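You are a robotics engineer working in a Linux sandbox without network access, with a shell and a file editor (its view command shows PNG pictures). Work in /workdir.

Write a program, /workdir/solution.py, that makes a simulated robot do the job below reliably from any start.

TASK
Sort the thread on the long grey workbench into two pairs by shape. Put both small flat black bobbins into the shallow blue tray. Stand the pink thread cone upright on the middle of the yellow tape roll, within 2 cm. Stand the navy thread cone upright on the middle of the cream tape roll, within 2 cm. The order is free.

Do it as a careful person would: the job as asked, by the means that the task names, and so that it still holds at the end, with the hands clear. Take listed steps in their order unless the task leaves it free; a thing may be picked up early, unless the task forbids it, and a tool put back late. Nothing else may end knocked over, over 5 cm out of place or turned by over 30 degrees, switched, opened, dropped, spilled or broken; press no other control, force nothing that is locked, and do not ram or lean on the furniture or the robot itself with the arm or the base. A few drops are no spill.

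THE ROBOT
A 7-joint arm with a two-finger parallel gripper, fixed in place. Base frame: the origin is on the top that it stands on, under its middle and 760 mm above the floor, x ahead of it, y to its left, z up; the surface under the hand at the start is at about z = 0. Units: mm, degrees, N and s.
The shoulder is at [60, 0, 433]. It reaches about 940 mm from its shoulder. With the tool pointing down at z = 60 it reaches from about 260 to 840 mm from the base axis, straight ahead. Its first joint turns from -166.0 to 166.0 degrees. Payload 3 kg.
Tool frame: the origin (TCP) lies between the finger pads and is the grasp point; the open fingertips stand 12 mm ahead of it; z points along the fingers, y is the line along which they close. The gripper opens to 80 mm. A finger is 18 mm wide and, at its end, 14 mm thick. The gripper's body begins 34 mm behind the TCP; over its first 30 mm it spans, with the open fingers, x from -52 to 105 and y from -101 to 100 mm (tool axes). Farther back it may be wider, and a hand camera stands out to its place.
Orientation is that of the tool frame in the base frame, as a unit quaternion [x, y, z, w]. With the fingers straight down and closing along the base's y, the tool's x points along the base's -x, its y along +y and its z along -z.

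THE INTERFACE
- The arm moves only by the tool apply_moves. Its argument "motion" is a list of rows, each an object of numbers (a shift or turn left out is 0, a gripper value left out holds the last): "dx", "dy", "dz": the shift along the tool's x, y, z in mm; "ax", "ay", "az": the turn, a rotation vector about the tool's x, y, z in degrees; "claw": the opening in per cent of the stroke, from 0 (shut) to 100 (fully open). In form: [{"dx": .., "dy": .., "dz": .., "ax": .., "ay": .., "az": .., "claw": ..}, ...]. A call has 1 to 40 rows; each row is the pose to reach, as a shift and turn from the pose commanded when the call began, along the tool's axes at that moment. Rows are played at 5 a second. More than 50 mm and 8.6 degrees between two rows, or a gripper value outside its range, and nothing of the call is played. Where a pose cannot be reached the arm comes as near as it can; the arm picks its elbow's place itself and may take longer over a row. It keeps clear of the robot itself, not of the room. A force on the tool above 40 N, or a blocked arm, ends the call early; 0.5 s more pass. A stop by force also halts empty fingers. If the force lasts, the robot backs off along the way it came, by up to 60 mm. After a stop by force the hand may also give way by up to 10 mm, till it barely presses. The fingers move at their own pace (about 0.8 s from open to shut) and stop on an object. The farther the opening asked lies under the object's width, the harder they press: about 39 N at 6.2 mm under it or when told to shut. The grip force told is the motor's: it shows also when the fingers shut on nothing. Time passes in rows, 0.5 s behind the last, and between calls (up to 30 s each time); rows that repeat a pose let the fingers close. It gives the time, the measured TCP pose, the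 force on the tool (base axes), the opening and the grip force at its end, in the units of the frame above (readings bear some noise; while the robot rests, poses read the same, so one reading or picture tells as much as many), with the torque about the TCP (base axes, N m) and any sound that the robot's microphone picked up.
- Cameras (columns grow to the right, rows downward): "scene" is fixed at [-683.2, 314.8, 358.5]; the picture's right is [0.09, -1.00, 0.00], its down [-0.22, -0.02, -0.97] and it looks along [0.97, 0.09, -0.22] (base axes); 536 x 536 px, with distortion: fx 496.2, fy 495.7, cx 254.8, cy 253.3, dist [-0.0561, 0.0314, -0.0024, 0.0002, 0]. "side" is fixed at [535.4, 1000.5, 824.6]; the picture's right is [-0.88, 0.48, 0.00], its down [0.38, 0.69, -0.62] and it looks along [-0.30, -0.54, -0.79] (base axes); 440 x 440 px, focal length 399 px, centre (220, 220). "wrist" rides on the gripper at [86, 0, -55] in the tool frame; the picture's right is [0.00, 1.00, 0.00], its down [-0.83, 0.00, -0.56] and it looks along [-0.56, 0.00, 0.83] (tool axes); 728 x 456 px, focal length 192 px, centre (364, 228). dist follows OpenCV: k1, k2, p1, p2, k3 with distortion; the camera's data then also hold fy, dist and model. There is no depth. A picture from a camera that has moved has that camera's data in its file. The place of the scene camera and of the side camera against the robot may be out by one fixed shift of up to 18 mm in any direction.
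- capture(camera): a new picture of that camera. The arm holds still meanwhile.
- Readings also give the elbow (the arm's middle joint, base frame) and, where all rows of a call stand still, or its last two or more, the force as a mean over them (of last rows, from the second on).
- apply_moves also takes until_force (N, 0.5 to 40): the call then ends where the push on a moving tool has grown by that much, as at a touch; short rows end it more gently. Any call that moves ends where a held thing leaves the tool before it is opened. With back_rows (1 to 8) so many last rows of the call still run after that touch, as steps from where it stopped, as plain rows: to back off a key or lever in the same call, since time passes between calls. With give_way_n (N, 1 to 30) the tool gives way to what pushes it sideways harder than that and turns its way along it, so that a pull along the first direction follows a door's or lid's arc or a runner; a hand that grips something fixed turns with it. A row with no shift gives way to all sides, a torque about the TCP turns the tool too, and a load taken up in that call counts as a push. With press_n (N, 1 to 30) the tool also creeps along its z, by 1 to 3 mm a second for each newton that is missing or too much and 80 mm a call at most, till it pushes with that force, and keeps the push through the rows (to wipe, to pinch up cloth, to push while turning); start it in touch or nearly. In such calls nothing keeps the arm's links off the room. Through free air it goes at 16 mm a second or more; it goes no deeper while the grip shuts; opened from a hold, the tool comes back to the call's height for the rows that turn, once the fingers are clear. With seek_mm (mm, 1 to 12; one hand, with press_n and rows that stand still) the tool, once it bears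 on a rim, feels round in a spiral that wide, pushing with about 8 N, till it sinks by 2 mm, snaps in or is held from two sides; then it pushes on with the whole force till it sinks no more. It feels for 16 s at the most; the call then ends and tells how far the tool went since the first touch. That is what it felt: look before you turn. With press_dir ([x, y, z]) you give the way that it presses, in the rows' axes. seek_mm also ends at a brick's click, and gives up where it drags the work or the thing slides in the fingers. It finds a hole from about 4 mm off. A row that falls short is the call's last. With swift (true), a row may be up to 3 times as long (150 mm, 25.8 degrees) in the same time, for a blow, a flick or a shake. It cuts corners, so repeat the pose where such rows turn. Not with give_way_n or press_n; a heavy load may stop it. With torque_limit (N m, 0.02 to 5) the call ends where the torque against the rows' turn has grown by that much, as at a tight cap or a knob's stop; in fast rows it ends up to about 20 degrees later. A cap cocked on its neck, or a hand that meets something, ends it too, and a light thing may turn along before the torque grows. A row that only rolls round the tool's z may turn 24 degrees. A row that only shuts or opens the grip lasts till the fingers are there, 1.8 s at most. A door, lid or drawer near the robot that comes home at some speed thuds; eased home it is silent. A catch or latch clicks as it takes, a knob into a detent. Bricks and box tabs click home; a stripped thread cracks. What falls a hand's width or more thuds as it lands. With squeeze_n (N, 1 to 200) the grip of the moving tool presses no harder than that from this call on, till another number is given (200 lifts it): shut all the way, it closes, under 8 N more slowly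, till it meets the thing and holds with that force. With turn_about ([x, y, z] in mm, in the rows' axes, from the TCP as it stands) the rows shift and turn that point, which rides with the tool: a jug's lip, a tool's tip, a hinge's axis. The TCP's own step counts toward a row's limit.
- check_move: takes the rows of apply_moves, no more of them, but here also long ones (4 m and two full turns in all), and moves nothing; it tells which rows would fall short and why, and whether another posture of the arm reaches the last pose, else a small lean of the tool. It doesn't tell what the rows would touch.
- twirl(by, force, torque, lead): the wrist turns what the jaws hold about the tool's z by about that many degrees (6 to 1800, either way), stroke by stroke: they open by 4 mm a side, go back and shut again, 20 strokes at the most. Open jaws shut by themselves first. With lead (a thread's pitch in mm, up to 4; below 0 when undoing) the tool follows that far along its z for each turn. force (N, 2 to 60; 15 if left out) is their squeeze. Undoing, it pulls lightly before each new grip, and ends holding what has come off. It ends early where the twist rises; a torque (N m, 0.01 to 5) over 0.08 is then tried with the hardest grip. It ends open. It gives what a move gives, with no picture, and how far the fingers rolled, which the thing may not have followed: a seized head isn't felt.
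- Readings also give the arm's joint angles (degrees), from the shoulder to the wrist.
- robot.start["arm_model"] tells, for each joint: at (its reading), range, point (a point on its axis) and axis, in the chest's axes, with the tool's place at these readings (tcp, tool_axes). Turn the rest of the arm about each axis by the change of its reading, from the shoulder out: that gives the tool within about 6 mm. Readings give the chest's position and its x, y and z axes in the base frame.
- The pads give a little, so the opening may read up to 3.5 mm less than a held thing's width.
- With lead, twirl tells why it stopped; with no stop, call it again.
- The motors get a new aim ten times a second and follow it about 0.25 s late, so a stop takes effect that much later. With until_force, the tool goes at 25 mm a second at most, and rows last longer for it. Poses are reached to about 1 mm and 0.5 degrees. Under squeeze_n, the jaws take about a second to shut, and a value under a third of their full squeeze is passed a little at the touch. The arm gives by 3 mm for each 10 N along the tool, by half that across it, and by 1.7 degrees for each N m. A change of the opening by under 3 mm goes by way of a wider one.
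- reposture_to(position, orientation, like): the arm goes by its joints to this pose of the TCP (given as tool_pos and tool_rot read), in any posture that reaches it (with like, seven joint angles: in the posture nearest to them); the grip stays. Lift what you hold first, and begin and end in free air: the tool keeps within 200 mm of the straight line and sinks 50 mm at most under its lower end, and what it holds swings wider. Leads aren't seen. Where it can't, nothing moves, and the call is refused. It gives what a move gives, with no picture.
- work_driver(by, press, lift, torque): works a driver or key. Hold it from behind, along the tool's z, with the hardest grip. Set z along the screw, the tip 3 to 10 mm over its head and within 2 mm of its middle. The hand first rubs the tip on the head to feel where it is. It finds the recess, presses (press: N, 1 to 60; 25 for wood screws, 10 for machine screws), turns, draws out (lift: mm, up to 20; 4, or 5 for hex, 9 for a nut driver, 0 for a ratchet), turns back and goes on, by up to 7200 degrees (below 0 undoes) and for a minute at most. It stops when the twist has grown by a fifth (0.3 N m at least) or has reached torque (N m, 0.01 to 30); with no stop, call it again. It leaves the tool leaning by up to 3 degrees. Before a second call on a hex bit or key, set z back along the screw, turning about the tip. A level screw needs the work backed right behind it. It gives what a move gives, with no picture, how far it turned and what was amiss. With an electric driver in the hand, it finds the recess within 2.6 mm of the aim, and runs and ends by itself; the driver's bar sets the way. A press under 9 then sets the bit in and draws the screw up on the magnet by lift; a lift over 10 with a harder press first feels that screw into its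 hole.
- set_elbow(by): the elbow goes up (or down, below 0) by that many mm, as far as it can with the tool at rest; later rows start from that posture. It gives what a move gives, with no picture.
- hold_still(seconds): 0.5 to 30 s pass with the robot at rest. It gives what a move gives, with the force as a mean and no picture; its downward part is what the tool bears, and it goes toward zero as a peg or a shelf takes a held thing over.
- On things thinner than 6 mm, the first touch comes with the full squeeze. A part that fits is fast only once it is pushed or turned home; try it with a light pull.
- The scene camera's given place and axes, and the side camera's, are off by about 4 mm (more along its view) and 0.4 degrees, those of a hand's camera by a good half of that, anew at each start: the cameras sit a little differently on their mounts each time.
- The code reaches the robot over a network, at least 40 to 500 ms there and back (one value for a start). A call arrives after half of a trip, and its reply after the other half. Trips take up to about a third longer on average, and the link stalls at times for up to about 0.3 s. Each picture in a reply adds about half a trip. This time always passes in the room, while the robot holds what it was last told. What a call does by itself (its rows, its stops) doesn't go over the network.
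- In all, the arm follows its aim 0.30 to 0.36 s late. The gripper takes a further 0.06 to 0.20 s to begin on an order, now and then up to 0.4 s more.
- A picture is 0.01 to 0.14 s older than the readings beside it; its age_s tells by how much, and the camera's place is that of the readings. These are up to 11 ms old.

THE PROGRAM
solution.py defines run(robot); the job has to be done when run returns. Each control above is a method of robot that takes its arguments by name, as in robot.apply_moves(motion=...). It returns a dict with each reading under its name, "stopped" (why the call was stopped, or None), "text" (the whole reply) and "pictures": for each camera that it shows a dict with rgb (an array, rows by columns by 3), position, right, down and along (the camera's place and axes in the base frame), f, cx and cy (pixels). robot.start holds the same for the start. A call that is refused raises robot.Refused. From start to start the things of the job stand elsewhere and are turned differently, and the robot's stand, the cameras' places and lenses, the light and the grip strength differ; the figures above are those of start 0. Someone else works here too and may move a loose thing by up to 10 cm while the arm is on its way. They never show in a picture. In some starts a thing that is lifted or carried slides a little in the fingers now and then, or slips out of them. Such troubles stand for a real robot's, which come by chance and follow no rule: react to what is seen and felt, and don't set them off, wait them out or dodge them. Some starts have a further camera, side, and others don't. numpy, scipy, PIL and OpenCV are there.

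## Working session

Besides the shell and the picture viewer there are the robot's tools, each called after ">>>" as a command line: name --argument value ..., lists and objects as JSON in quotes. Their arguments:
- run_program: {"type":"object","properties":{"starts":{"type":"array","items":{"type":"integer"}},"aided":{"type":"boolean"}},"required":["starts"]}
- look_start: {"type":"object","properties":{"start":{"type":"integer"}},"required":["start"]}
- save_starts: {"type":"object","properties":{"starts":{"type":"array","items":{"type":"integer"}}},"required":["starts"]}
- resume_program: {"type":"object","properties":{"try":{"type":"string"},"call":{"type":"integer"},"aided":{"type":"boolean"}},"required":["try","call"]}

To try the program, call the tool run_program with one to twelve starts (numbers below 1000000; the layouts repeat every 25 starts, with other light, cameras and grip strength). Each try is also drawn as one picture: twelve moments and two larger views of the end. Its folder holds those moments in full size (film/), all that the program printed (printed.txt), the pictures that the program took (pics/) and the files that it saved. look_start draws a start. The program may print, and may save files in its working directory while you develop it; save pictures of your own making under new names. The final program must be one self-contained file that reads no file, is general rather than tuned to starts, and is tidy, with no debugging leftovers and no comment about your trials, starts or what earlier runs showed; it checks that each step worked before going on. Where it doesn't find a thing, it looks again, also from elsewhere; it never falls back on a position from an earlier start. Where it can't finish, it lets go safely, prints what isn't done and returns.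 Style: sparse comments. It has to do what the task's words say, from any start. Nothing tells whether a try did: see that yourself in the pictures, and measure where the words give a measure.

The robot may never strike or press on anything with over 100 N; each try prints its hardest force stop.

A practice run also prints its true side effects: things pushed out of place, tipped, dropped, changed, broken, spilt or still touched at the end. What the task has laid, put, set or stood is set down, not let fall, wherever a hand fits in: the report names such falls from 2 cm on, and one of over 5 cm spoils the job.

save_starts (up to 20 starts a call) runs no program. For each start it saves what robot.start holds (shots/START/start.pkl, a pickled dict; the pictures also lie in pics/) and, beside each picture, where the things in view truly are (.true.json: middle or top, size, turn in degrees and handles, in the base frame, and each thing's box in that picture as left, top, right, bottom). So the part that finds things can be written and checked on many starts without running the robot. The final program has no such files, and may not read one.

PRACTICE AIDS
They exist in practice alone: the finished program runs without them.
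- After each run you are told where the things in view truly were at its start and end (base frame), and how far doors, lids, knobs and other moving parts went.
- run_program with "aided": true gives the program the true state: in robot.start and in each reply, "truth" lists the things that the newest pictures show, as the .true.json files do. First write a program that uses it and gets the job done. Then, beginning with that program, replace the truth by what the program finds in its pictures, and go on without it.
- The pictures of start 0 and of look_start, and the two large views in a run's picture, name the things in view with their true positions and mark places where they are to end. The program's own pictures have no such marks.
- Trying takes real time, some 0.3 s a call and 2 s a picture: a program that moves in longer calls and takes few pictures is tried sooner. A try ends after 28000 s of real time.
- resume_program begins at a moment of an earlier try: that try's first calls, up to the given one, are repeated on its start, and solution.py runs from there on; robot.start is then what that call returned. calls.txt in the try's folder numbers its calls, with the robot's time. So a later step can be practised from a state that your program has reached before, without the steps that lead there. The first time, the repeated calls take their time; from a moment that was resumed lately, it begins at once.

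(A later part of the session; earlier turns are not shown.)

```bash
cd /workdir/dev && ls && cat build.sh && wc -l p*.py && grep -n "def look" -A60 p3_act.py
```

```text
build.sh
col.py
common.py
data.py
ed.py
harness.py
lib0.py
only_survey.py
p0_head.py
p1_vision.py
p2_plan.py
p3_act.py
show.py
sm.py
sol.py
t2.py
t3.py
t4.py
t5.py
t6.py
t7.py
t_b.py
t_cast.py
t_col.py
t_dbg.py
t_empty.py
t_fp.py
t_fp2.py
t_hand.py
t_hand2.py
t_look.py
t_map.py
t_nb.py
t_odd.py
t_odd2.py
t_one.py
t_pl.py
t_plan.py
t_score.py
t_start.py
t_survey.py
t_tile.py
t_when.py
x.py
x_drop.py
x_low.py
x_moved.py
x_noside.py
x_slide.py
#!/bin/bash
cd /workdir/dev; cat p0_head.py p1_vision.py p2_plan.py p3_act.py > sol.py; cat sol.py "$@" > ../solution.py; python3 -m py_compile ../solution.py; rm -rf ../__pycache__
  196 p0_head.py
  502 p1_vision.py
  287 p2_plan.py
  581 p3_act.py
 1566 total
264:    def look(self, target):
265-        """Updates the things from one wrist picture; tells whether the target is seen, hidden or gone."""
266-        view, state = self.snap(), GONE
267-        if self.load is not None and self.load.is_cone:
268-            self.see_load(view)
269-        held = [] if self.load is None else [self.carried]
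270-        for name in sorted(self.things, key=lambda name: (name not in ROLL_FOR, name != target)):
271-            old, others = self.things[name], apart_from(self.things, name) + held
272-            if name != target and (norm(old.middle - view.position) > 420 or match(old, view, others)[1] < 0.7):
273-                continue
274-            new = locate(name, [view], others, old)
275-            if new is None:
276-                continue
277-            if name == target:
278-                state = HIDDEN if new is old else SEEN
279-            if name == target or new.doubt < old.doubt or norm(new.middle - old.middle) > 4 + 2 * new.doubt:
280-                self.things[name] = new
281-        return state
282-
283:    def look_around_for(self, target):
284-        here = self.arm.pose
285-        for side in (180, 90, -90, 0):
286-            pose = shifted(here, 75 * direction(here[3] + side) + 15 * UP)
287-            if self.try_to_reach(pose) and self.look(target) == SEEN:
288-                return
289-        raise Trouble(f"the {target} is no longer where it was")
290-
291-    def rise(self):
292-        """Draws the empty hand straight up from between the things."""
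293-        for height in (100.0, 150.0, 200.0):
294-            pose = at_height(self.arm.pose, height)
295-            if self.arm.pose[2] < height - 5 and arm_shape(pose[None])[0][0] > -4:
296-                self.arm.play([pose], 20.0)
297-
298-    def approach(self, goal):
299-        """Brings the open hand above the best grasp that the arm can take, and returns that grasp."""
300-        thing = self.things[goal.name]
301-        refused = []
302-        for _, grasp, end in plans(goal, self.things):
303-            if len(refused) == 12:
304-                break
305-            if any(norm(grasp[3:] - other[3:]) < 6 + len(refused) for other in refused):
306-                continue
307-            above = at_height(grasp, max(thing.top + 32.0, 100.0))
308-            path = self.path_to(above)
309-            onward = [grasp, above]
310-            if radius_of(np.linspace(grasp, end, 9)).min() > 330:
311-                onward += [shifted(end, 25.0 * UP), end]
312-            if path is not None and self.arm.can_follow(path + onward):
313-                self.travel(path[:-1])
314-                self.arm.set_gap(opening_for(thing))
315-                return grasp
316-            refused.append(grasp)
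317-        return None
318-
319-    def lose(self, name, reason):
320-        """Drops what is known of a thing, so that it is searched for afresh."""
321-        del self.things[name]
322-        raise Trouble(reason)
323-
324-    def close_in(self, name, grasp, wary):
325-        """Lowers the fingers round a thing, looking at each stage; False if things have moved meanwhile."""
326-        planned = self.things[name]
327-        stages = [planned.top + 22.0, grasp[2]] if planned.is_cone else [95.0, grasp[2] + 30.0]
328-        for stage, height in enumerate([h for h in stages if h < self.arm.pose[2] - 12] + [grasp[2]]):
329-            if self.look(name) == GONE and (wary or stage == 0):
330-                self.rise()
331-                if self.look(name) != SEEN:
332-                    self.lose(name, f"the {name} is no longer where it was")
333-                return False
334-            thing = self.things[name]
335-            aim = shifted(grasp, (thing.middle - planned.middle) * [1, 1, 0])
336-            tight = clearances(aim[None], opening_for(thing), apart_from(self.things, name)).min() < 0.5
337-            if norm(aim - grasp) > 8 or norm(thing.axis - planned.axis) > 0.15 or tight:
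338-                self.rise()
339-                return False
340-            if norm(at_height(aim, height) - self.arm.pose) > 1.5:
341-                path = [at_height(aim, self.arm.pose[2]), at_height(aim, height)]
342-                if self.arm.play(path, 5.0, until_force=4.0) and self.arm.pose[2] > grasp[2] + 3.0:
343-                    self.lose(name, f"the hand met something on its way down to the {name}")
```

```bash
cd /workdir/dev && cat p0_head.py p1_vision.py
```

```text
"""Sorts the thread: both bobbins into the tray, each cone upright on its tape roll."""
import collections
import functools
import heapq
import itertools

import cv2
import numpy as np
from scipy.ndimage import map_coordinates
from scipy.optimize import minimize
from scipy.spatial.transform import Rotation

UP = np.array([0.0, 0.0, 1.0])
SHOULDER = np.array([60.0, 0.0, 433.0])
PLATE = np.array([[-200.0, -132.0, 68.0], [147.0, 217.0, 101.0]])
BOBBINS = ("first bobbin", "second bobbin")
ROLL_FOR = {"pink cone": "yellow roll", "navy cone": "cream roll"}

# Outlines of the round things as (radius, height) rings.
THREAD = ((28.0, 9.0), (31.4, 12.3), (22.8, 103.7), (13.0, 106.3))
PROFILE = {
    "pink cone": THREAD,
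    "navy cone": THREAD,
    "yellow roll": ((38.7, 0.5), (38.7, 14.0)),
    "cream roll": ((42.7, 0.5), (42.7, 45.0)),
    "spool": ((13.0, 0.5), (14.0, 43.0)),
    "first bobbin": ((11.0, 0.0), (11.0, 10.0)),
    "second bobbin": ((11.0, 0.0), (11.0, 10.0)),
}
CONE_CORE = ((28.0, 0.0), (13.0, 106.3), (12.5, 116.4))
TAPER = 0.19  # width that a cone loses for each mm of height
HOLE = {"yellow roll": 26.5, "cream roll": 29.5}
TRAY_HALF = np.array([54.5, 37.5])
TRAY_FLOOR, TRAY_RIM = 4.0, 16.0
PAD = ((-8.9, 39.8, -5.4), (8.9, 48.8, 9.1))
COLOURED = ("yellow roll", "cream roll", "pink cone", "navy cone", "tray", "spool")
SEEN, HIDDEN, GONE = "seen", "hidden", "gone"

# The way out from behind the stand's post: hand places with headings, then joint angles.
ROUND_THE_POST = ((-130, 375, 25), (-220, 350, 55), (-320, 240, 100), (-350, 60, 150))
OVER_THE_BASE = ((150, -25, 35, 155, 15, 50, 0), (155, -50, 30, 140, 8, 55, 0), (155, -65, 25, 115, 0, 50, 0),
                 (155, -60, 0, 105, 0, -10, 0), (70, -60, 0, 105, 0, -10, 0), (70, -65, 0, 115, 0, 50, 0),
                 (70, -60, 0, 135, 0, 100, 0), (70, -10, 0, 137, 0, 70, 0))


# Geometry

def norm(v):
    return np.linalg.norm(v, axis=-1)


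def ramp(x, zero, one):
    return np.clip((x - zero) / (one - zero), 0.0, 1.0)


def wrap(degrees, low=-180.0):
    return (degrees - low) % 360.0 + low


def direction(degrees):
    angle = np.radians(degrees)
    return np.stack([np.cos(angle), np.sin(angle), 0.0 * angle], -1)


def angle_of(v):
    return np.degrees(np.arctan2(v[..., 1], v[..., 0]))


def bearing(point):
    return angle_of(point[..., :2] - SHOULDER[:2])


def radius_of(point):
    return norm(point[..., :2] - SHOULDER[:2])


def turn(axis, degrees):
    return Rotation.from_euler(axis, degrees, degrees=True).as_matrix()


def ring(radius, height, count=60):
    return radius * direction(np.arange(count) * 360.0 / count) + height * UP


def corners(low, high):
    return np.array(list(itertools.product(*zip(low, high))), float)


def corner_distance(a, b):
    return np.hypot(np.maximum(a, 0), np.maximum(b, 0)) + np.minimum(np.maximum(a, b), 0)


def box_distance(points, low, high):
    beyond = np.maximum(low - points, points - high)
    return corner_distance(beyond[..., 0], beyond[..., 1])


def in_work_area(point):
    return box_distance(point[:2], *PLATE[:, :2]) > -5 and radius_of(point) < 1050 and abs(bearing(point)) < 140


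def top_of(roll):
    return roll.foot + roll.height * UP


def in_tray(point, tray, margin=0.0):
    return bool(np.all(np.abs((point - tray.foot) @ tray.axes)[:2] < TRAY_HALF - margin))


class Thing:
    """A thing's pose: the middle of its foot, and its axes."""

    def __init__(self, name, foot, axes=None):
        self.name = name
        self.foot = np.array(foot, float)
        self.axes = np.eye(3) if axes is None else axes
        self.is_cone = name in ROLL_FOR
        self.doubt = 20.0

    @classmethod
    def lying(cls, name, middle, heading):
        droop, height, half = (4.8, 23.8, 58.2) if name in ROLL_FOR else (0.0, 11.0, 5.0)
        axes = turn("z", heading) @ turn("y", 90.0 + droop)
        return cls(name, np.r_[middle[:2], height] - half * axes[:, 2], axes)

    @property
    def axis(self):
        return self.axes[:, 2]

    @property
    def height(self):
        if self.is_cone:
            return CONE_CORE[-1][1]
        return TRAY_RIM if self.name == "tray" else PROFILE[self.name][-1][1]

    @property
    def middle(self):
        return self.foot + self.axis * self.height / 2

    @property
    def bottom(self):
        return self.body(whole=True)[:, 2].min()

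    @property
    def top(self):
        return self.body(whole=True)[:, 2].max()

    @property
    def tilt(self):
        return np.degrees(np.arccos(np.clip(self.axis[2], -1, 1)))

    def placed(self, points):
        return self.foot + points @ self.axes.T

    def body(self, whole=False):
        """Points whose hull is the coloured part, or the whole."""
        if self.name == "tray":
            round_off = ring(1.0, 0.0, 24) @ turn("z", 7.5)
            core = np.sign(round_off) * np.r_[TRAY_HALF - 7.0, 0.0]
            return self.placed(np.vstack([core + 5 * round_off + UP, core + 7 * round_off + 15.5 * UP]))
        rings = PROFILE[self.name] + (CONE_CORE if whole and self.is_cone else ())
        return self.placed(np.vstack([ring(*r) for r in rings]))

    def outlines(self, eye):
        """Convex outlines as seen from the eye, each with the side on which the thing's colour lies."""
        outlines = [(self.body(), 1.0)]
        if self.name in HOLE:
            outlines.append((self.placed(ring(HOLE[self.name], self.height)), -1.0))
        elif self.is_cone and (eye - self.foot) @ self.axis > self.height:
            outlines.append((self.placed(np.vstack([ring(*r) for r in CONE_CORE[1:]])), -1.0))
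        return outlines

    def moved(self, shift, spin=(0.0, 0.0, 0.0), about=None):
        about = self.middle if about is None else about
        spin = Rotation.from_rotvec(spin, degrees=True).as_matrix()
        return type(self)(self.name, about + shift + spin @ (self.foot - about), spin @ self.axes)

    def distance(self, points):
        local = (points - self.foot) @ self.axes
        z = local[..., 2]
        if self.name == "tray":
            side = np.abs(box_distance(local[..., :2], 3 - TRAY_HALF, TRAY_HALF - 3)) - 3
        else:
            radii, heights = zip(*PROFILE[self.name][:3])
            side = np.hypot(local[..., 0], local[..., 1]) - np.interp(z, heights, radii)
        return corner_distance(side, np.maximum(-z, z - self.height))


class Pads(Thing):
    """The dark pads of the open fingers."""

    height = 0.0

    def outlines(self, eye):
        return [(self.placed(corners(*PAD) * [1, side, 1]), 1.0) for side in (1, -1)]


# Seeing

def log_colour(rgb):
    """Redness, blueness and lightness."""
    log = np.log(rgb + 6.0)
    return log[..., 0] - log[..., 1], log[..., 2] - log[..., 1], log[..., 1]


class View:
    """One picture with its camera and a likelihood map for each colour."""

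    def __init__(self, picture, hand=None):
        self.rgb = np.asarray(picture["rgb"], np.float32)
        self.size = self.rgb.shape[:2]
        self.position = np.array(picture["position"], float)
        self.axes = np.array([picture["right"], picture["down"], picture["along"]], float)
        self.focal = np.array([picture["f"], picture.get("fy") or picture["f"]], float)
        self.centre = np.array([picture["cx"], picture["cy"]], float) - 0.5
        self.dist = np.zeros(5) if picture.get("dist") is None else np.array(picture["dist"], float)
        self.hand = hand
        self.soft = cv2.GaussianBlur(self.rgb, (0, 0), 0.7)
        self.maps = {}
        self.robot_mask = np.zeros(self.size, np.uint8)

    def project(self, points):
        local = (points - self.position) @ self.axes.T
        xy = local[..., :2] / np.maximum(local[..., 2:], 5.0)
        r2 = np.minimum((xy ** 2).sum(-1, keepdims=True), 1.0)
        return xy * (1 + self.dist[0] * r2 + self.dist[1] * r2 ** 2) * self.focal + self.centre

    def rays(self, pixels):
        xy = (pixels - self.centre) / self.focal
        r2 = np.minimum((xy ** 2).sum(-1, keepdims=True), 1.0)
        xy = xy / (1 + self.dist[0] * r2 + self.dist[1] * r2 ** 2)
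        return xy @ self.axes[:2] + self.axes[2]

    def ground(self, pixels, height):
        rays = self.rays(pixels)
        return self.position + rays * (height - self.position[2]) / np.minimum(rays[..., 2:], -1e-3)

    def mm_per_pixel(self, point):
        return max((point - self.position) @ self.axes[2], 5.0) / self.focal[0]

    def paint(self, mask, points, grow=0, value=1):
        hull = cv2.convexHull(np.round(np.clip(self.project(points), -2e4, 2e4) * 8).astype(np.int32))
        cv2.fillConvexPoly(mask, hull, value, shift=3)
        if grow:
            cv2.polylines(mask, [hull], True, value, 2 * grow + 1, shift=3)
        return mask

    def sample(self, image, pixels):
        return map_coordinates(image, [pixels[..., 1], pixels[..., 0]], order=1, mode="nearest", output=float)

    def shows(self, pixels, hidden):
        inside = np.all((pixels > 1) & (pixels < np.array(self.size[::-1]) - 2), -1)
        return inside & (self.sample(hidden, pixels) < 0.01)

    def mask_robot(self):
        mask = np.zeros(self.size, np.uint8)
        self.paint(mask, corners(*PLATE))
        if self.hand is not None:
            tcp, axes, gap = self.hand
            for side in (1, -1):
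                tip = corners((-10, side * (gap / 2 - 1), -7), (10, side * (gap / 2 + 16), 13))
                root = corners((-12, side * (gap / 2 + 6), -38), (12, side * (gap / 2 + 28), -24))
                self.paint(mask, tcp + np.vstack([tip, root]) @ axes.T, 2)
            mask[int(self.project(tcp + axes @ [21.0, 0.0, -32.0])[1]):] = 1
        self.robot_mask = mask

    def ground_colours(self):
        self.mask_robot()
        pixels = np.mgrid[0:self.size[1]:6, 0:self.size[0]:6].reshape(2, -1).T
        colour = np.stack(log_colour(self.soft[pixels[:, 1], pixels[:, 0]]), 1)
        radius = radius_of(self.ground(pixels, 0.0))
        free = self.robot_mask[pixels[:, 1], pixels[:, 0]] == 0
        return colour[free & (radius > 250) & (radius < 950)]

    def classify(self, tint):
        """Makes the colour maps, given the tint that the bench has in this camera."""
        colours = self.ground_colours()
        bench = colours[norm(colours[:, :2] - tint) < 0.04]
        balanced = self.soft / np.exp([tint[0], 0.0, tint[1]], dtype=np.float32)
        red, blue, light = log_colour(balanced)
        light = light - np.median(bench[:, 2] if len(bench) > 30 else light)
        self.maps = {
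            "pink cone": ramp(red, 0.08, 0.16) * ramp(red, 0.5, 0.4) * ramp(np.abs(blue), 0.15, 0.09),
            "navy cone": ramp(blue + 1.2 * red, 0.02, 0.07) * ramp(blue, 0.06, 0.12) * ramp(blue, 0.6, 0.48)
            * ramp(light, -0.4, -0.65),
            "yellow roll": ramp(-blue - 1.6 * red, 0.03, 0.12) * ramp(-blue, 0.25, 0.33) * ramp(red, 0.08, 0.13)
            * ramp(red, 0.45, 0.35),
            "cream roll": ramp(-blue - red, 0.035, 0.075) * ramp(red - blue, 0.11, 0.19) * ramp(-blue, 0.42, 0.32)
            * ramp(red, 0.19, 0.15),
            "tray": ramp(blue - red, 0.16, 0.26) * ramp(-red, 0.07, 0.12) * ramp(blue, 0.42, 0.32)
            * ramp(blue + 1.5 * red, 0.06, 0.0),
            "spool": ramp(red, 0.13, 0.19) * ramp(-blue - 0.5 * red, 0.0, 0.06) * ramp(blue + 2.2 * red, -0.05, 0.1),
            "pads": ramp(light, -0.7, -1.1),
            "bench": ramp(np.hypot(red, blue), 0.11, 0.07) * ramp(light, -1.5, -1.2),
            "neutral": ramp(np.hypot(red + 0.03, blue - 0.05), 0.24, 0.15),
            "light": light,
            "blueness": balanced[..., 2] - balanced[..., 0],
        }

    def area_of(self, points, grow=0):
        return self.paint(np.zeros(self.size, np.uint8), points, grow)

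    def hidden(self, thing, others):
        """The pixels in which the robot or a nearer thing may cover this thing; round a bobbin, also clutter."""
        mask = self.robot_mask.copy()
        own = self.area_of(thing.body(), 1)
        for other in others:
            if (other.middle - self.position) @ self.axes[2] < 0:
                continue
            apart = norm((other.middle - thing.middle)[:2])
            cover = self.area_of(other.body(whole=True), 2)
            if other.name in HOLE:
                self.paint(cover, other.outlines(self.position)[1][0], value=0)
            if other.name == "tray" and thing.name in BOBBINS:
                if thing.middle[2] > TRAY_RIM:
                    continue
                nearer = thing.middle + 5.0 * direction(angle_of(self.position - thing.middle))
                in_front = other.distance(nearer) < other.distance(thing.middle) - 1.0
                if in_tray(thing.middle, other):
                    mouth = corners(np.r_[4 - TRAY_HALF, TRAY_RIM], np.r_[TRAY_HALF - 4, TRAY_RIM])
                    cover, in_front = 1 - self.area_of(other.placed(mouth)), True
            elif other.name == "tray" or other.name in BOBBINS:
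                in_front = thing.name == "tray"
            elif apart < 30:
                in_front = other.middle[2] > thing.middle[2]
            else:
                in_front = (other.foot[2] > thing.height - 3
                            or norm((other.middle - self.position)[:2]) < norm((thing.middle - self.position)[:2]))
            if in_front:
                mask |= cover
            elif thing.name in BOBBINS and (apart > 15 or other.name == "tray"):
                mask |= cover > own
        return mask


def bench_tint(views):
    """The bench is the brighter and warmer of the greys around the work."""
    colours = np.vstack([view.ground_colours() for view in views])
    if len(colours) == 0:
        return np.zeros(2)
    vivid = norm(colours[:, :2] - np.median(colours[:, :2], axis=0))
    grey = colours[vivid < vivid.min() + 0.2]
    grey = grey[grey[:, 2] >= np.percentile(grey[:, 2], 40)]
    return np.median(grey[grey[:, 1] <= np.percentile(grey[:, 1], 80), :2], axis=0)


def outline_points(view, points):
    """Evenly spread points of a convex outline, with their outward normals in the picture."""
    pixels = view.project(points)
    order = cv2.convexHull(pixels.astype(np.float32), returnPoints=False)[:, 0]
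    order = np.r_[order, order[0]]
    sides = np.diff(pixels[order], axis=0)
    run = np.r_[0.0, np.cumsum(norm(sides) + 1e-9)]
    count = int(np.clip(run[-1] / 2.5, 16, 120))
    at = (np.arange(count) + 0.5) * run[-1] / count
    side = np.searchsorted(run, at) - 1
    share = ((at - run[side]) / np.diff(run)[side])[:, None]
    spots = points[order[side]] * (1 - share) + points[order[side + 1]] * share
    normals = sides[side][:, ::-1] * [1, -1] / np.diff(run)[side, None]
    return spots, normals


def find_edges(view, thing, hidden, span):
    """For points of the outline: how far along the normal the colour's edge lies, and how clear it is."""
    parts = [(outline_points(view, points), sign) for points, sign in thing.outlines(view.position)]
    spots = np.vstack([part[0] for part, _ in parts])
< truncated lines 367-415 >
...its, key=lambda pose: edge_match(pose, view, mask) - 0.002 * norm(pose.foot - cone.foot))


def colour_match(thing, view, hidden):
    """How well the colour fills the outline and ends there, and how much of the thing is in view."""
    pixels = view.project(thing.body())
    area = cv2.contourArea(cv2.convexHull(pixels.astype(np.float32)))
    if (thing.middle - view.position) @ view.axes[2] < 30 or area < 10:
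        return 0.0, 0.0
    inside = view.area_of(thing.body())
    outside = view.area_of(thing.body(), int(max(3, 1 + 0.1 * np.sqrt(area)))) > view.area_of(thing.body(), 1)
    seen = min(1.0, np.count_nonzero(inside > hidden) / area)
    for hole, _ in thing.outlines(view.position)[1:]:
        view.paint(inside, hole, value=0)
    inner, outer = view.maps[thing.name][inside > hidden], view.maps[thing.name][outside > hidden]
    if min(len(inner), len(outer)) < 8:
        return 0.0, 0.0
    return inner.mean() - outer.mean(), seen


def backdrop_basis(thing, view, pixels, others):
    """Smooth shading, and stripes along the tray's walls, that can stand for what lies behind a bobbin."""
    columns = [np.ones(len(pixels)), *((pixels - pixels.mean(0)) / pixels.std(0).mean()).T]
    for tray in others:
        if tray.name == "tray" and in_tray(thing.middle, tray, -6.0):
            beyond = np.abs((view.ground(pixels, TRAY_RIM) - tray.foot) @ tray.axes)[:, :2] - TRAY_HALF
            out, wall = np.minimum(beyond.max(1), 12.0), beyond.argmax(1)
            columns += [ramp(np.abs(out - knot), 2.0, 0.0) * (wall == k) for k in (0, 1) for knot in range(-14, 13, 2)]
    return np.stack([column for column in columns if column.any()], 1)


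def bobbin_patch(thing, view, others):
    """Returns a function that tells how well a bobbin's pose explains the pixels here, and the share in view."""
    hidden = view.hidden(thing, others)
    seen = view.shows(view.project(thing.body()), hidden).mean()
    if seen < 0.45 or (thing.middle - view.position) @ view.axes[2] < 30:
        return None, 0.0
    near = np.vstack([ring(18.0, z, 20) for z in (-7.0, 7.0)])
    rows, columns = np.nonzero(view.area_of(thing.middle + near @ thing.axes.T, 1) > hidden)
    thin = max(1, len(rows) // 900)
    rows, columns = rows[::thin], columns[::thin]
    plain = np.maximum(view.maps["neutral"], view.maps["tray"])[rows, columns] > 0.3
    if plain.sum() < max(20, 0.6 * len(plain)):
        return (lambda pose: 0.0), seen
    rows, columns = rows[plain], columns[plain]
    pixels = np.c_[columns, rows].astype(float)
    rays = view.rays(pixels)
    values = np.c_[view.rgb[rows, columns].mean(1), 1.5 * view.maps["blueness"][rows, columns]]
    faces = (0.0, 10.0)
    if thing.tilt > 45:
        # On its edge, a bobbin shows its black thread between glinting flanges.
        values[:, 0], faces = np.minimum(values[:, 0], np.percentile(values[:, 0], 70)), (1.3, 8.7)
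    mean = values[:, 0].mean()
    values = values - values.mean(0)
    backdrop = backdrop_basis(thing, view, pixels, others)
    spread = np.var(values - backdrop @ np.linalg.lstsq(backdrop, values, rcond=None)[0], axis=0).sum()
    grain = (0.025 * mean) ** 2 + 0.5
    soft = 0.5 * view.mm_per_pixel(thing.middle)

    def explain(pose):
        eye, sight = (view.position - pose.foot) @ pose.axes, rays @ pose.axes
        sight = sight[:, :2] / np.where(np.abs(sight[:, 2:]) < 1e-4, 1e-4, sight[:, 2:])
        near_face, far_face = (eye[:2] + sight * (z - eye[2]) for z in (faces[::-1] if eye[2] > 5 else faces))
        across = far_face - near_face
        share = np.clip(-(near_face * across).sum(1) / ((across ** 2).sum(1) + 1e-9), 0, 1)
        off_face, off_body, off_back = norm(near_face), norm(near_face + share[:, None] * across), norm(far_face)
        body, face, hole, through = (0.5 + 0.5 * np.tanh(inside / (2 * soft))
                                     for inside in (11 - off_body, 11 - off_face, 3 - off_face, 3 - off_back))
        shade = np.exp(-np.maximum(off_back - 11, 0) / 6) * (1 - body)
        glare = (face - hole)[:, None] * near_face / 11
        basis = np.c_[body - face + hole, face - hole, backdrop * (1 - body)[:, None], shade, glare, hole * through]
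        stiffness = np.diag([1e-3] * (basis.shape[1] - 3) + [10.0] * 3)
        levels = np.linalg.solve(basis.T @ basis + stiffness, basis.T @ values)
        left = np.mean((values - basis @ levels) ** 2, axis=0).sum()
        dark, flange, around = levels[0], levels[1], (1 - body) @ backdrop @ levels[2:-4] / ((1 - body).sum() + 1e-6)
        darker = ramp((dark[0] + mean) / max(flange[0] + mean, around[0] + mean, 1.0), 0.85, 0.55)
        greyer = ramp((around[1] - flange[1]) / (mean + 1.0), 0.15, 0.35)
        return (1 - (left + grain) / (spread + grain)) * max(darker, greyer)

    return explain, seen


def match(thing, view, others):
    if thing.name not in BOBBINS:
        return colour_match(thing, view, view.hidden(thing, others))
    explain, seen = bobbin_patch(thing, view, others)
    return (explain(thing) if seen else 0.0), seen


def fit_bobbin(thing, views, others):
    patches = [explain for explain, seen in (bobbin_patch(thing, view, others) for view in views) if seen]
    free = np.eye(6)[[0, 1]] if thing.tilt < 45 else np.diag([1.0, 1, 0, 0, 0, 8])[[0, 1, 5]]

    def posed(step):
        return thing.moved(*np.split(step @ free, 2))

    def cost(step):
        pose = posed(step)
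        return -sum(explain(pose) for explain in patches)

    if not patches:
        return thing
    first = min((np.pad(s, (0, len(free) - 2)) for s in itertools.product((0, -3.5, 3.5, -7, 7), repeat=2)), key=cost)
    if cost(first) > -0.15:
        return thing
    simplex = first + np.vstack([np.zeros(len(free)), 2 * np.eye(len(free))])
    options = {"initial_simplex": simplex, "xatol": 0.1, "fatol": 0.01, "maxfev": 70}
    return posed(minimize(cost, first, method="Nelder-Mead", options=options).x)


def bobbin_spots(view):
    """Places on the bench where the picture has a small dark feature."""
    light = view.maps["light"]
    pixels = np.dstack(np.meshgrid(np.arange(view.size[1]), np.arange(view.size[0]))).astype(float)
    width = 22.0 * view.focal[0] / ((view.ground(pixels, 8.0) - view.position) @ view.axes[2])
    dark = np.zeros_like(light)
    for size in (65, 33, 17, 9):
        dark = np.where(width < size * 0.8, cv2.morphologyEx(light, cv2.MORPH_BLACKHAT, np.ones((size, size))), dark)
    dark = dark * view.maps["neutral"] * (view.robot_mask == 0)
    support = np.maximum(view.maps["bench"], view.maps["tray"])
    peaks = (dark > 0.22) & (dark == cv2.dilate(dark, np.ones((5, 5))))
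    spots = []
    for spot in view.ground(pixels[peaks], 8.0)[np.argsort(-dark[peaks])]:
        spot = spot * [1, 1, 0]
        if in_work_area(spot) and all(norm(spot - other) > 9 for other in spots):
            around = view.project(spot + ring(26.0, 4.0, 24))
            if view.sample(support, around).mean() > 0.45:
                spots.append(spot)
    return spots[:40]


def guesses(name, view, others):
    """Rough poses for a thing from the blobs of its colour."""
    if name in BOBBINS:
        return [Thing(name, spot) for spot in bobbin_spots(view)]
    blobs = ((view.maps[name] > 0.5) & (view.robot_mask == 0)).astype(np.uint8)
    blobs = cv2.morphologyEx(blobs, cv2.MORPH_OPEN, np.ones((2, 2)))
    contours = cv2.findContours(blobs, cv2.RETR_EXTERNAL, cv2.CHAIN_APPROX_NONE)[0]
    half = Thing(name, np.zeros(3)).height / 2
    found = []
    for contour in contours:
        area = cv2.contourArea(cv2.convexHull(contour))
        if area < 20:
            continue
        pixels = contour[:, 0].astype(float)
        (x, y), (length, width), heading = cv2.minAreaRect(view.ground(pixels, half)[:, :2].astype(np.float32))
        heading += 90 * (width > length)
        if name in ROLL_FOR:
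            x, y, _ = view.ground(pixels.mean(0), half)
        guess = Thing(name, [x, y, 0.0], turn("z", heading))
        expected = cv2.contourArea(cv2.convexHull(view.project(guess.body()).astype(np.float32)))
        if not in_work_area(guess.foot) or not 0.25 * expected < area < 3.0 * expected:
            continue
        poses = [guess]
        if guess.is_cone:
            poses += [Thing(name, roll.foot + roll.height * UP) for roll in others
                      if roll.name in HOLE and norm(roll.foot - guess.foot) < 40 + 2 * roll.height]
            middle = np.array(cv2.minAreaRect(view.ground(pixels, 26.0)[:, :2].astype(np.float32))[0])
            poses += [Thing.lying(name, middle, heading + k) for k in range(0, 360, 60)]
        found.append((abs(np.log(area / expected)), poses))
    return [pose for _, poses in sorted(found, key=lambda item: item[0])[:4] for pose in poses]


def floor_under(bobbin, others):
    for tray in others:
        if tray.name == "tray" and in_tray(bobbin.middle, tray, -5.0):
            return TRAY_FLOOR if in_tray(bobbin.middle, tray, 10.0 if bobbin.tilt < 45 else 0.0) else TRAY_RIM
    return 0.0


def settle(guess, views, others, loose=False):
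    """Fits a guess to the views; returns the pose, its score and how much of it was seen in all."""
    if guess.name in BOBBINS:
        thing = fit_bobbin(guess.moved((floor_under(guess, others) - guess.bottom) * UP), views, others)
    else:
        masks = [view.hidden(guess, others) for view in views]
        if loose:
            thing = fit(guess, views, masks, range(6), (7.0, 5.0, 4.0, 2.5, 2.0, 2.0))
        else:
            thing = fit(guess, views, masks, (0, 1, 5) if guess.name == "tray" or guess.tilt > 45 else (0, 1))
    scores, seen = np.array([match(thing, view, others) for view in views]).T
    if seen.sum() == 0 or not in_work_area(thing.middle):
        return thing, 0.0, seen.sum()
    grain = np.array([view.mm_per_pixel(thing.middle) for view in views])
    slant = np.array([norm(thing.middle - view.position) / max(view.position[2], 1.0) for view in views])
    thing.doubt = np.min(grain * slant / np.maximum(seen, 0.01) ** 2)
    return thing, np.average(scores, weights=seen ** 2 / grain), seen.sum()


def other_stances(bobbin, views, others):
    """Fits a flat bobbin as standing on its edge, and the other way round."""
    if bobbin.tilt > 45:
        return [settle(Thing(bobbin.name, bobbin.middle), views, others)]
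    ways = [Thing.lying(bobbin.name, bobbin.middle, heading) for heading in (0, 60, 120)]
    return [settle(way, views, others) for way in ways]


def search(name, views, others, found):
    """Adds the poses at which the views show such a thing to a list of (pose, score, seen)."""
    for view in views:
        for guess in guesses(name, view, others):
            taken = [thing for thing, score, _ in found if score > 0.85 and not collides(thing, others)]
            taken += [other for other in others if other.name in BOBBINS and name in BOBBINS]
            if any(norm((guess.middle - thing.middle)[:2]) < (13 if name in BOBBINS else 60) for thing in taken):
                continue
            results = [settle(guess, [view], others)]
            if name in BOBBINS and len(views) > 1 and 0.3 < results[0][1] < 0.7:
                results += other_stances(results[0][0], [view], others)
            for thing, score, seen in results:
                if score > (0.4 if thing.tilt < 45 else 0.6):
                    found.append(settle(thing, views, others) if len(views) > 1 else (thing, score, seen))


def collides(thing, others):
    if thing.name == "tray":
        return False
    probe = np.vstack([thing.middle, thing.placed(ring(PROFILE[thing.name][0][0], 6.0, 12))])
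    return any(other.distance(probe).min() < -3.5 for other in others if not (other.is_cone and thing.name in HOLE))


def reconsider(result, views, others):
    """Tests whether a bobbin rests another way, or whether a cone leans on something."""
    thing, score, seen = result
    if thing.name in BOBBINS and score < 0.82:
        return max([result] + [other for other in other_stances(thing, views, others)
                               if other[1] > score + 0.04 and other[2] > 0.8 * seen and not collides(other[0], others)],
                   key=lambda other: other[1])
    if thing.is_cone and seen > 1.5 and any(other.distance(thing.body(whole=True)).min() < 12 for other in others):
        free = settle(thing, views, others, loose=True)
        if free[1] > score and norm(free[0].axis - thing.axis) > 0.1 and -8 < free[0].bottom < 60:
            return settle(free[0].moved(max(0.0, -free[0].bottom) * UP), views, others)
    return result


def locate(name, views, others, old=None):
    """The most likely pose of a thing: the old one itself if that place is out of sight, None if it is empty."""
    def stayed(thing):
        return old is not None and norm(thing.middle - old.middle) < 6

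    def rank(result):
        thing, score, seen = result
        return score + 0.1 * min(seen, 1.5) + (0.12 * stayed(thing) if thing.tilt < 45 else -0.06)

    def convincing(thing, score, seen):
        if stayed(thing):
            return score > (0.33 if name in BOBBINS else 0.45) and seen > 0.1
        if score < 0.62 + 0.06 * (seen < 1.5) or collides(thing, others):
            return False
        if len(views) == 1 and old is not None:
            shift = norm(thing.middle - old.middle)
            return shift < 150 and seen > (0.8 if name in BOBBINS else 0.1 + min(0.3, shift / 100))
        nearest = min((norm(other.middle - thing.middle) for other in others), default=0.0)
        if seen > 1.2:
            return thing.tilt < 45 or nearest < 200 or score > 0.72
        return seen > 0.8 and score > 0.75 and nearest < 400

    found = [] if old is None else [settle(old, views, others)]
    if not any(seen > 0.1 and score > (0.55 if name in BOBBINS and stayed(thing) else 0.75)
               for thing, score, seen in found):
        search(name, views, others, found)
    for place, result in enumerate(sorted(found, key=rank, reverse=True)):
        if place < 4 and result[1] > 0.33:
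            result = reconsider(result, views, others)
        if convincing(*result):
            return result[0]
    if old is None:
        return None
    seen = max(match(old, view, others)[1] for view in views)
    return old if seen < (0.8 if name in BOBBINS or len(views) > 1 else 0.3) else None


def mount_error(views):
    """How far the wrist camera sits from its given place, in tool axes, going by the open fingers' pads."""
    errors = []
    for view in views:
        tcp, axes, _ = view.hand
        nothing = np.zeros(view.size, np.uint8)
        pads = fit(Pads("pads", tcp, axes), [view], [nothing], (0, 1, 2))
        errors.append((find_edges(view, pads, nothing, 2)[3].mean(), (tcp - pads.foot) @ axes))
    clearest = max(clear for clear, _ in errors)
    if clearest < 0.25:
        return np.zeros(3)
    return np.median([error for clear, error in errors if clear > 0.8 * clearest], axis=0)
```

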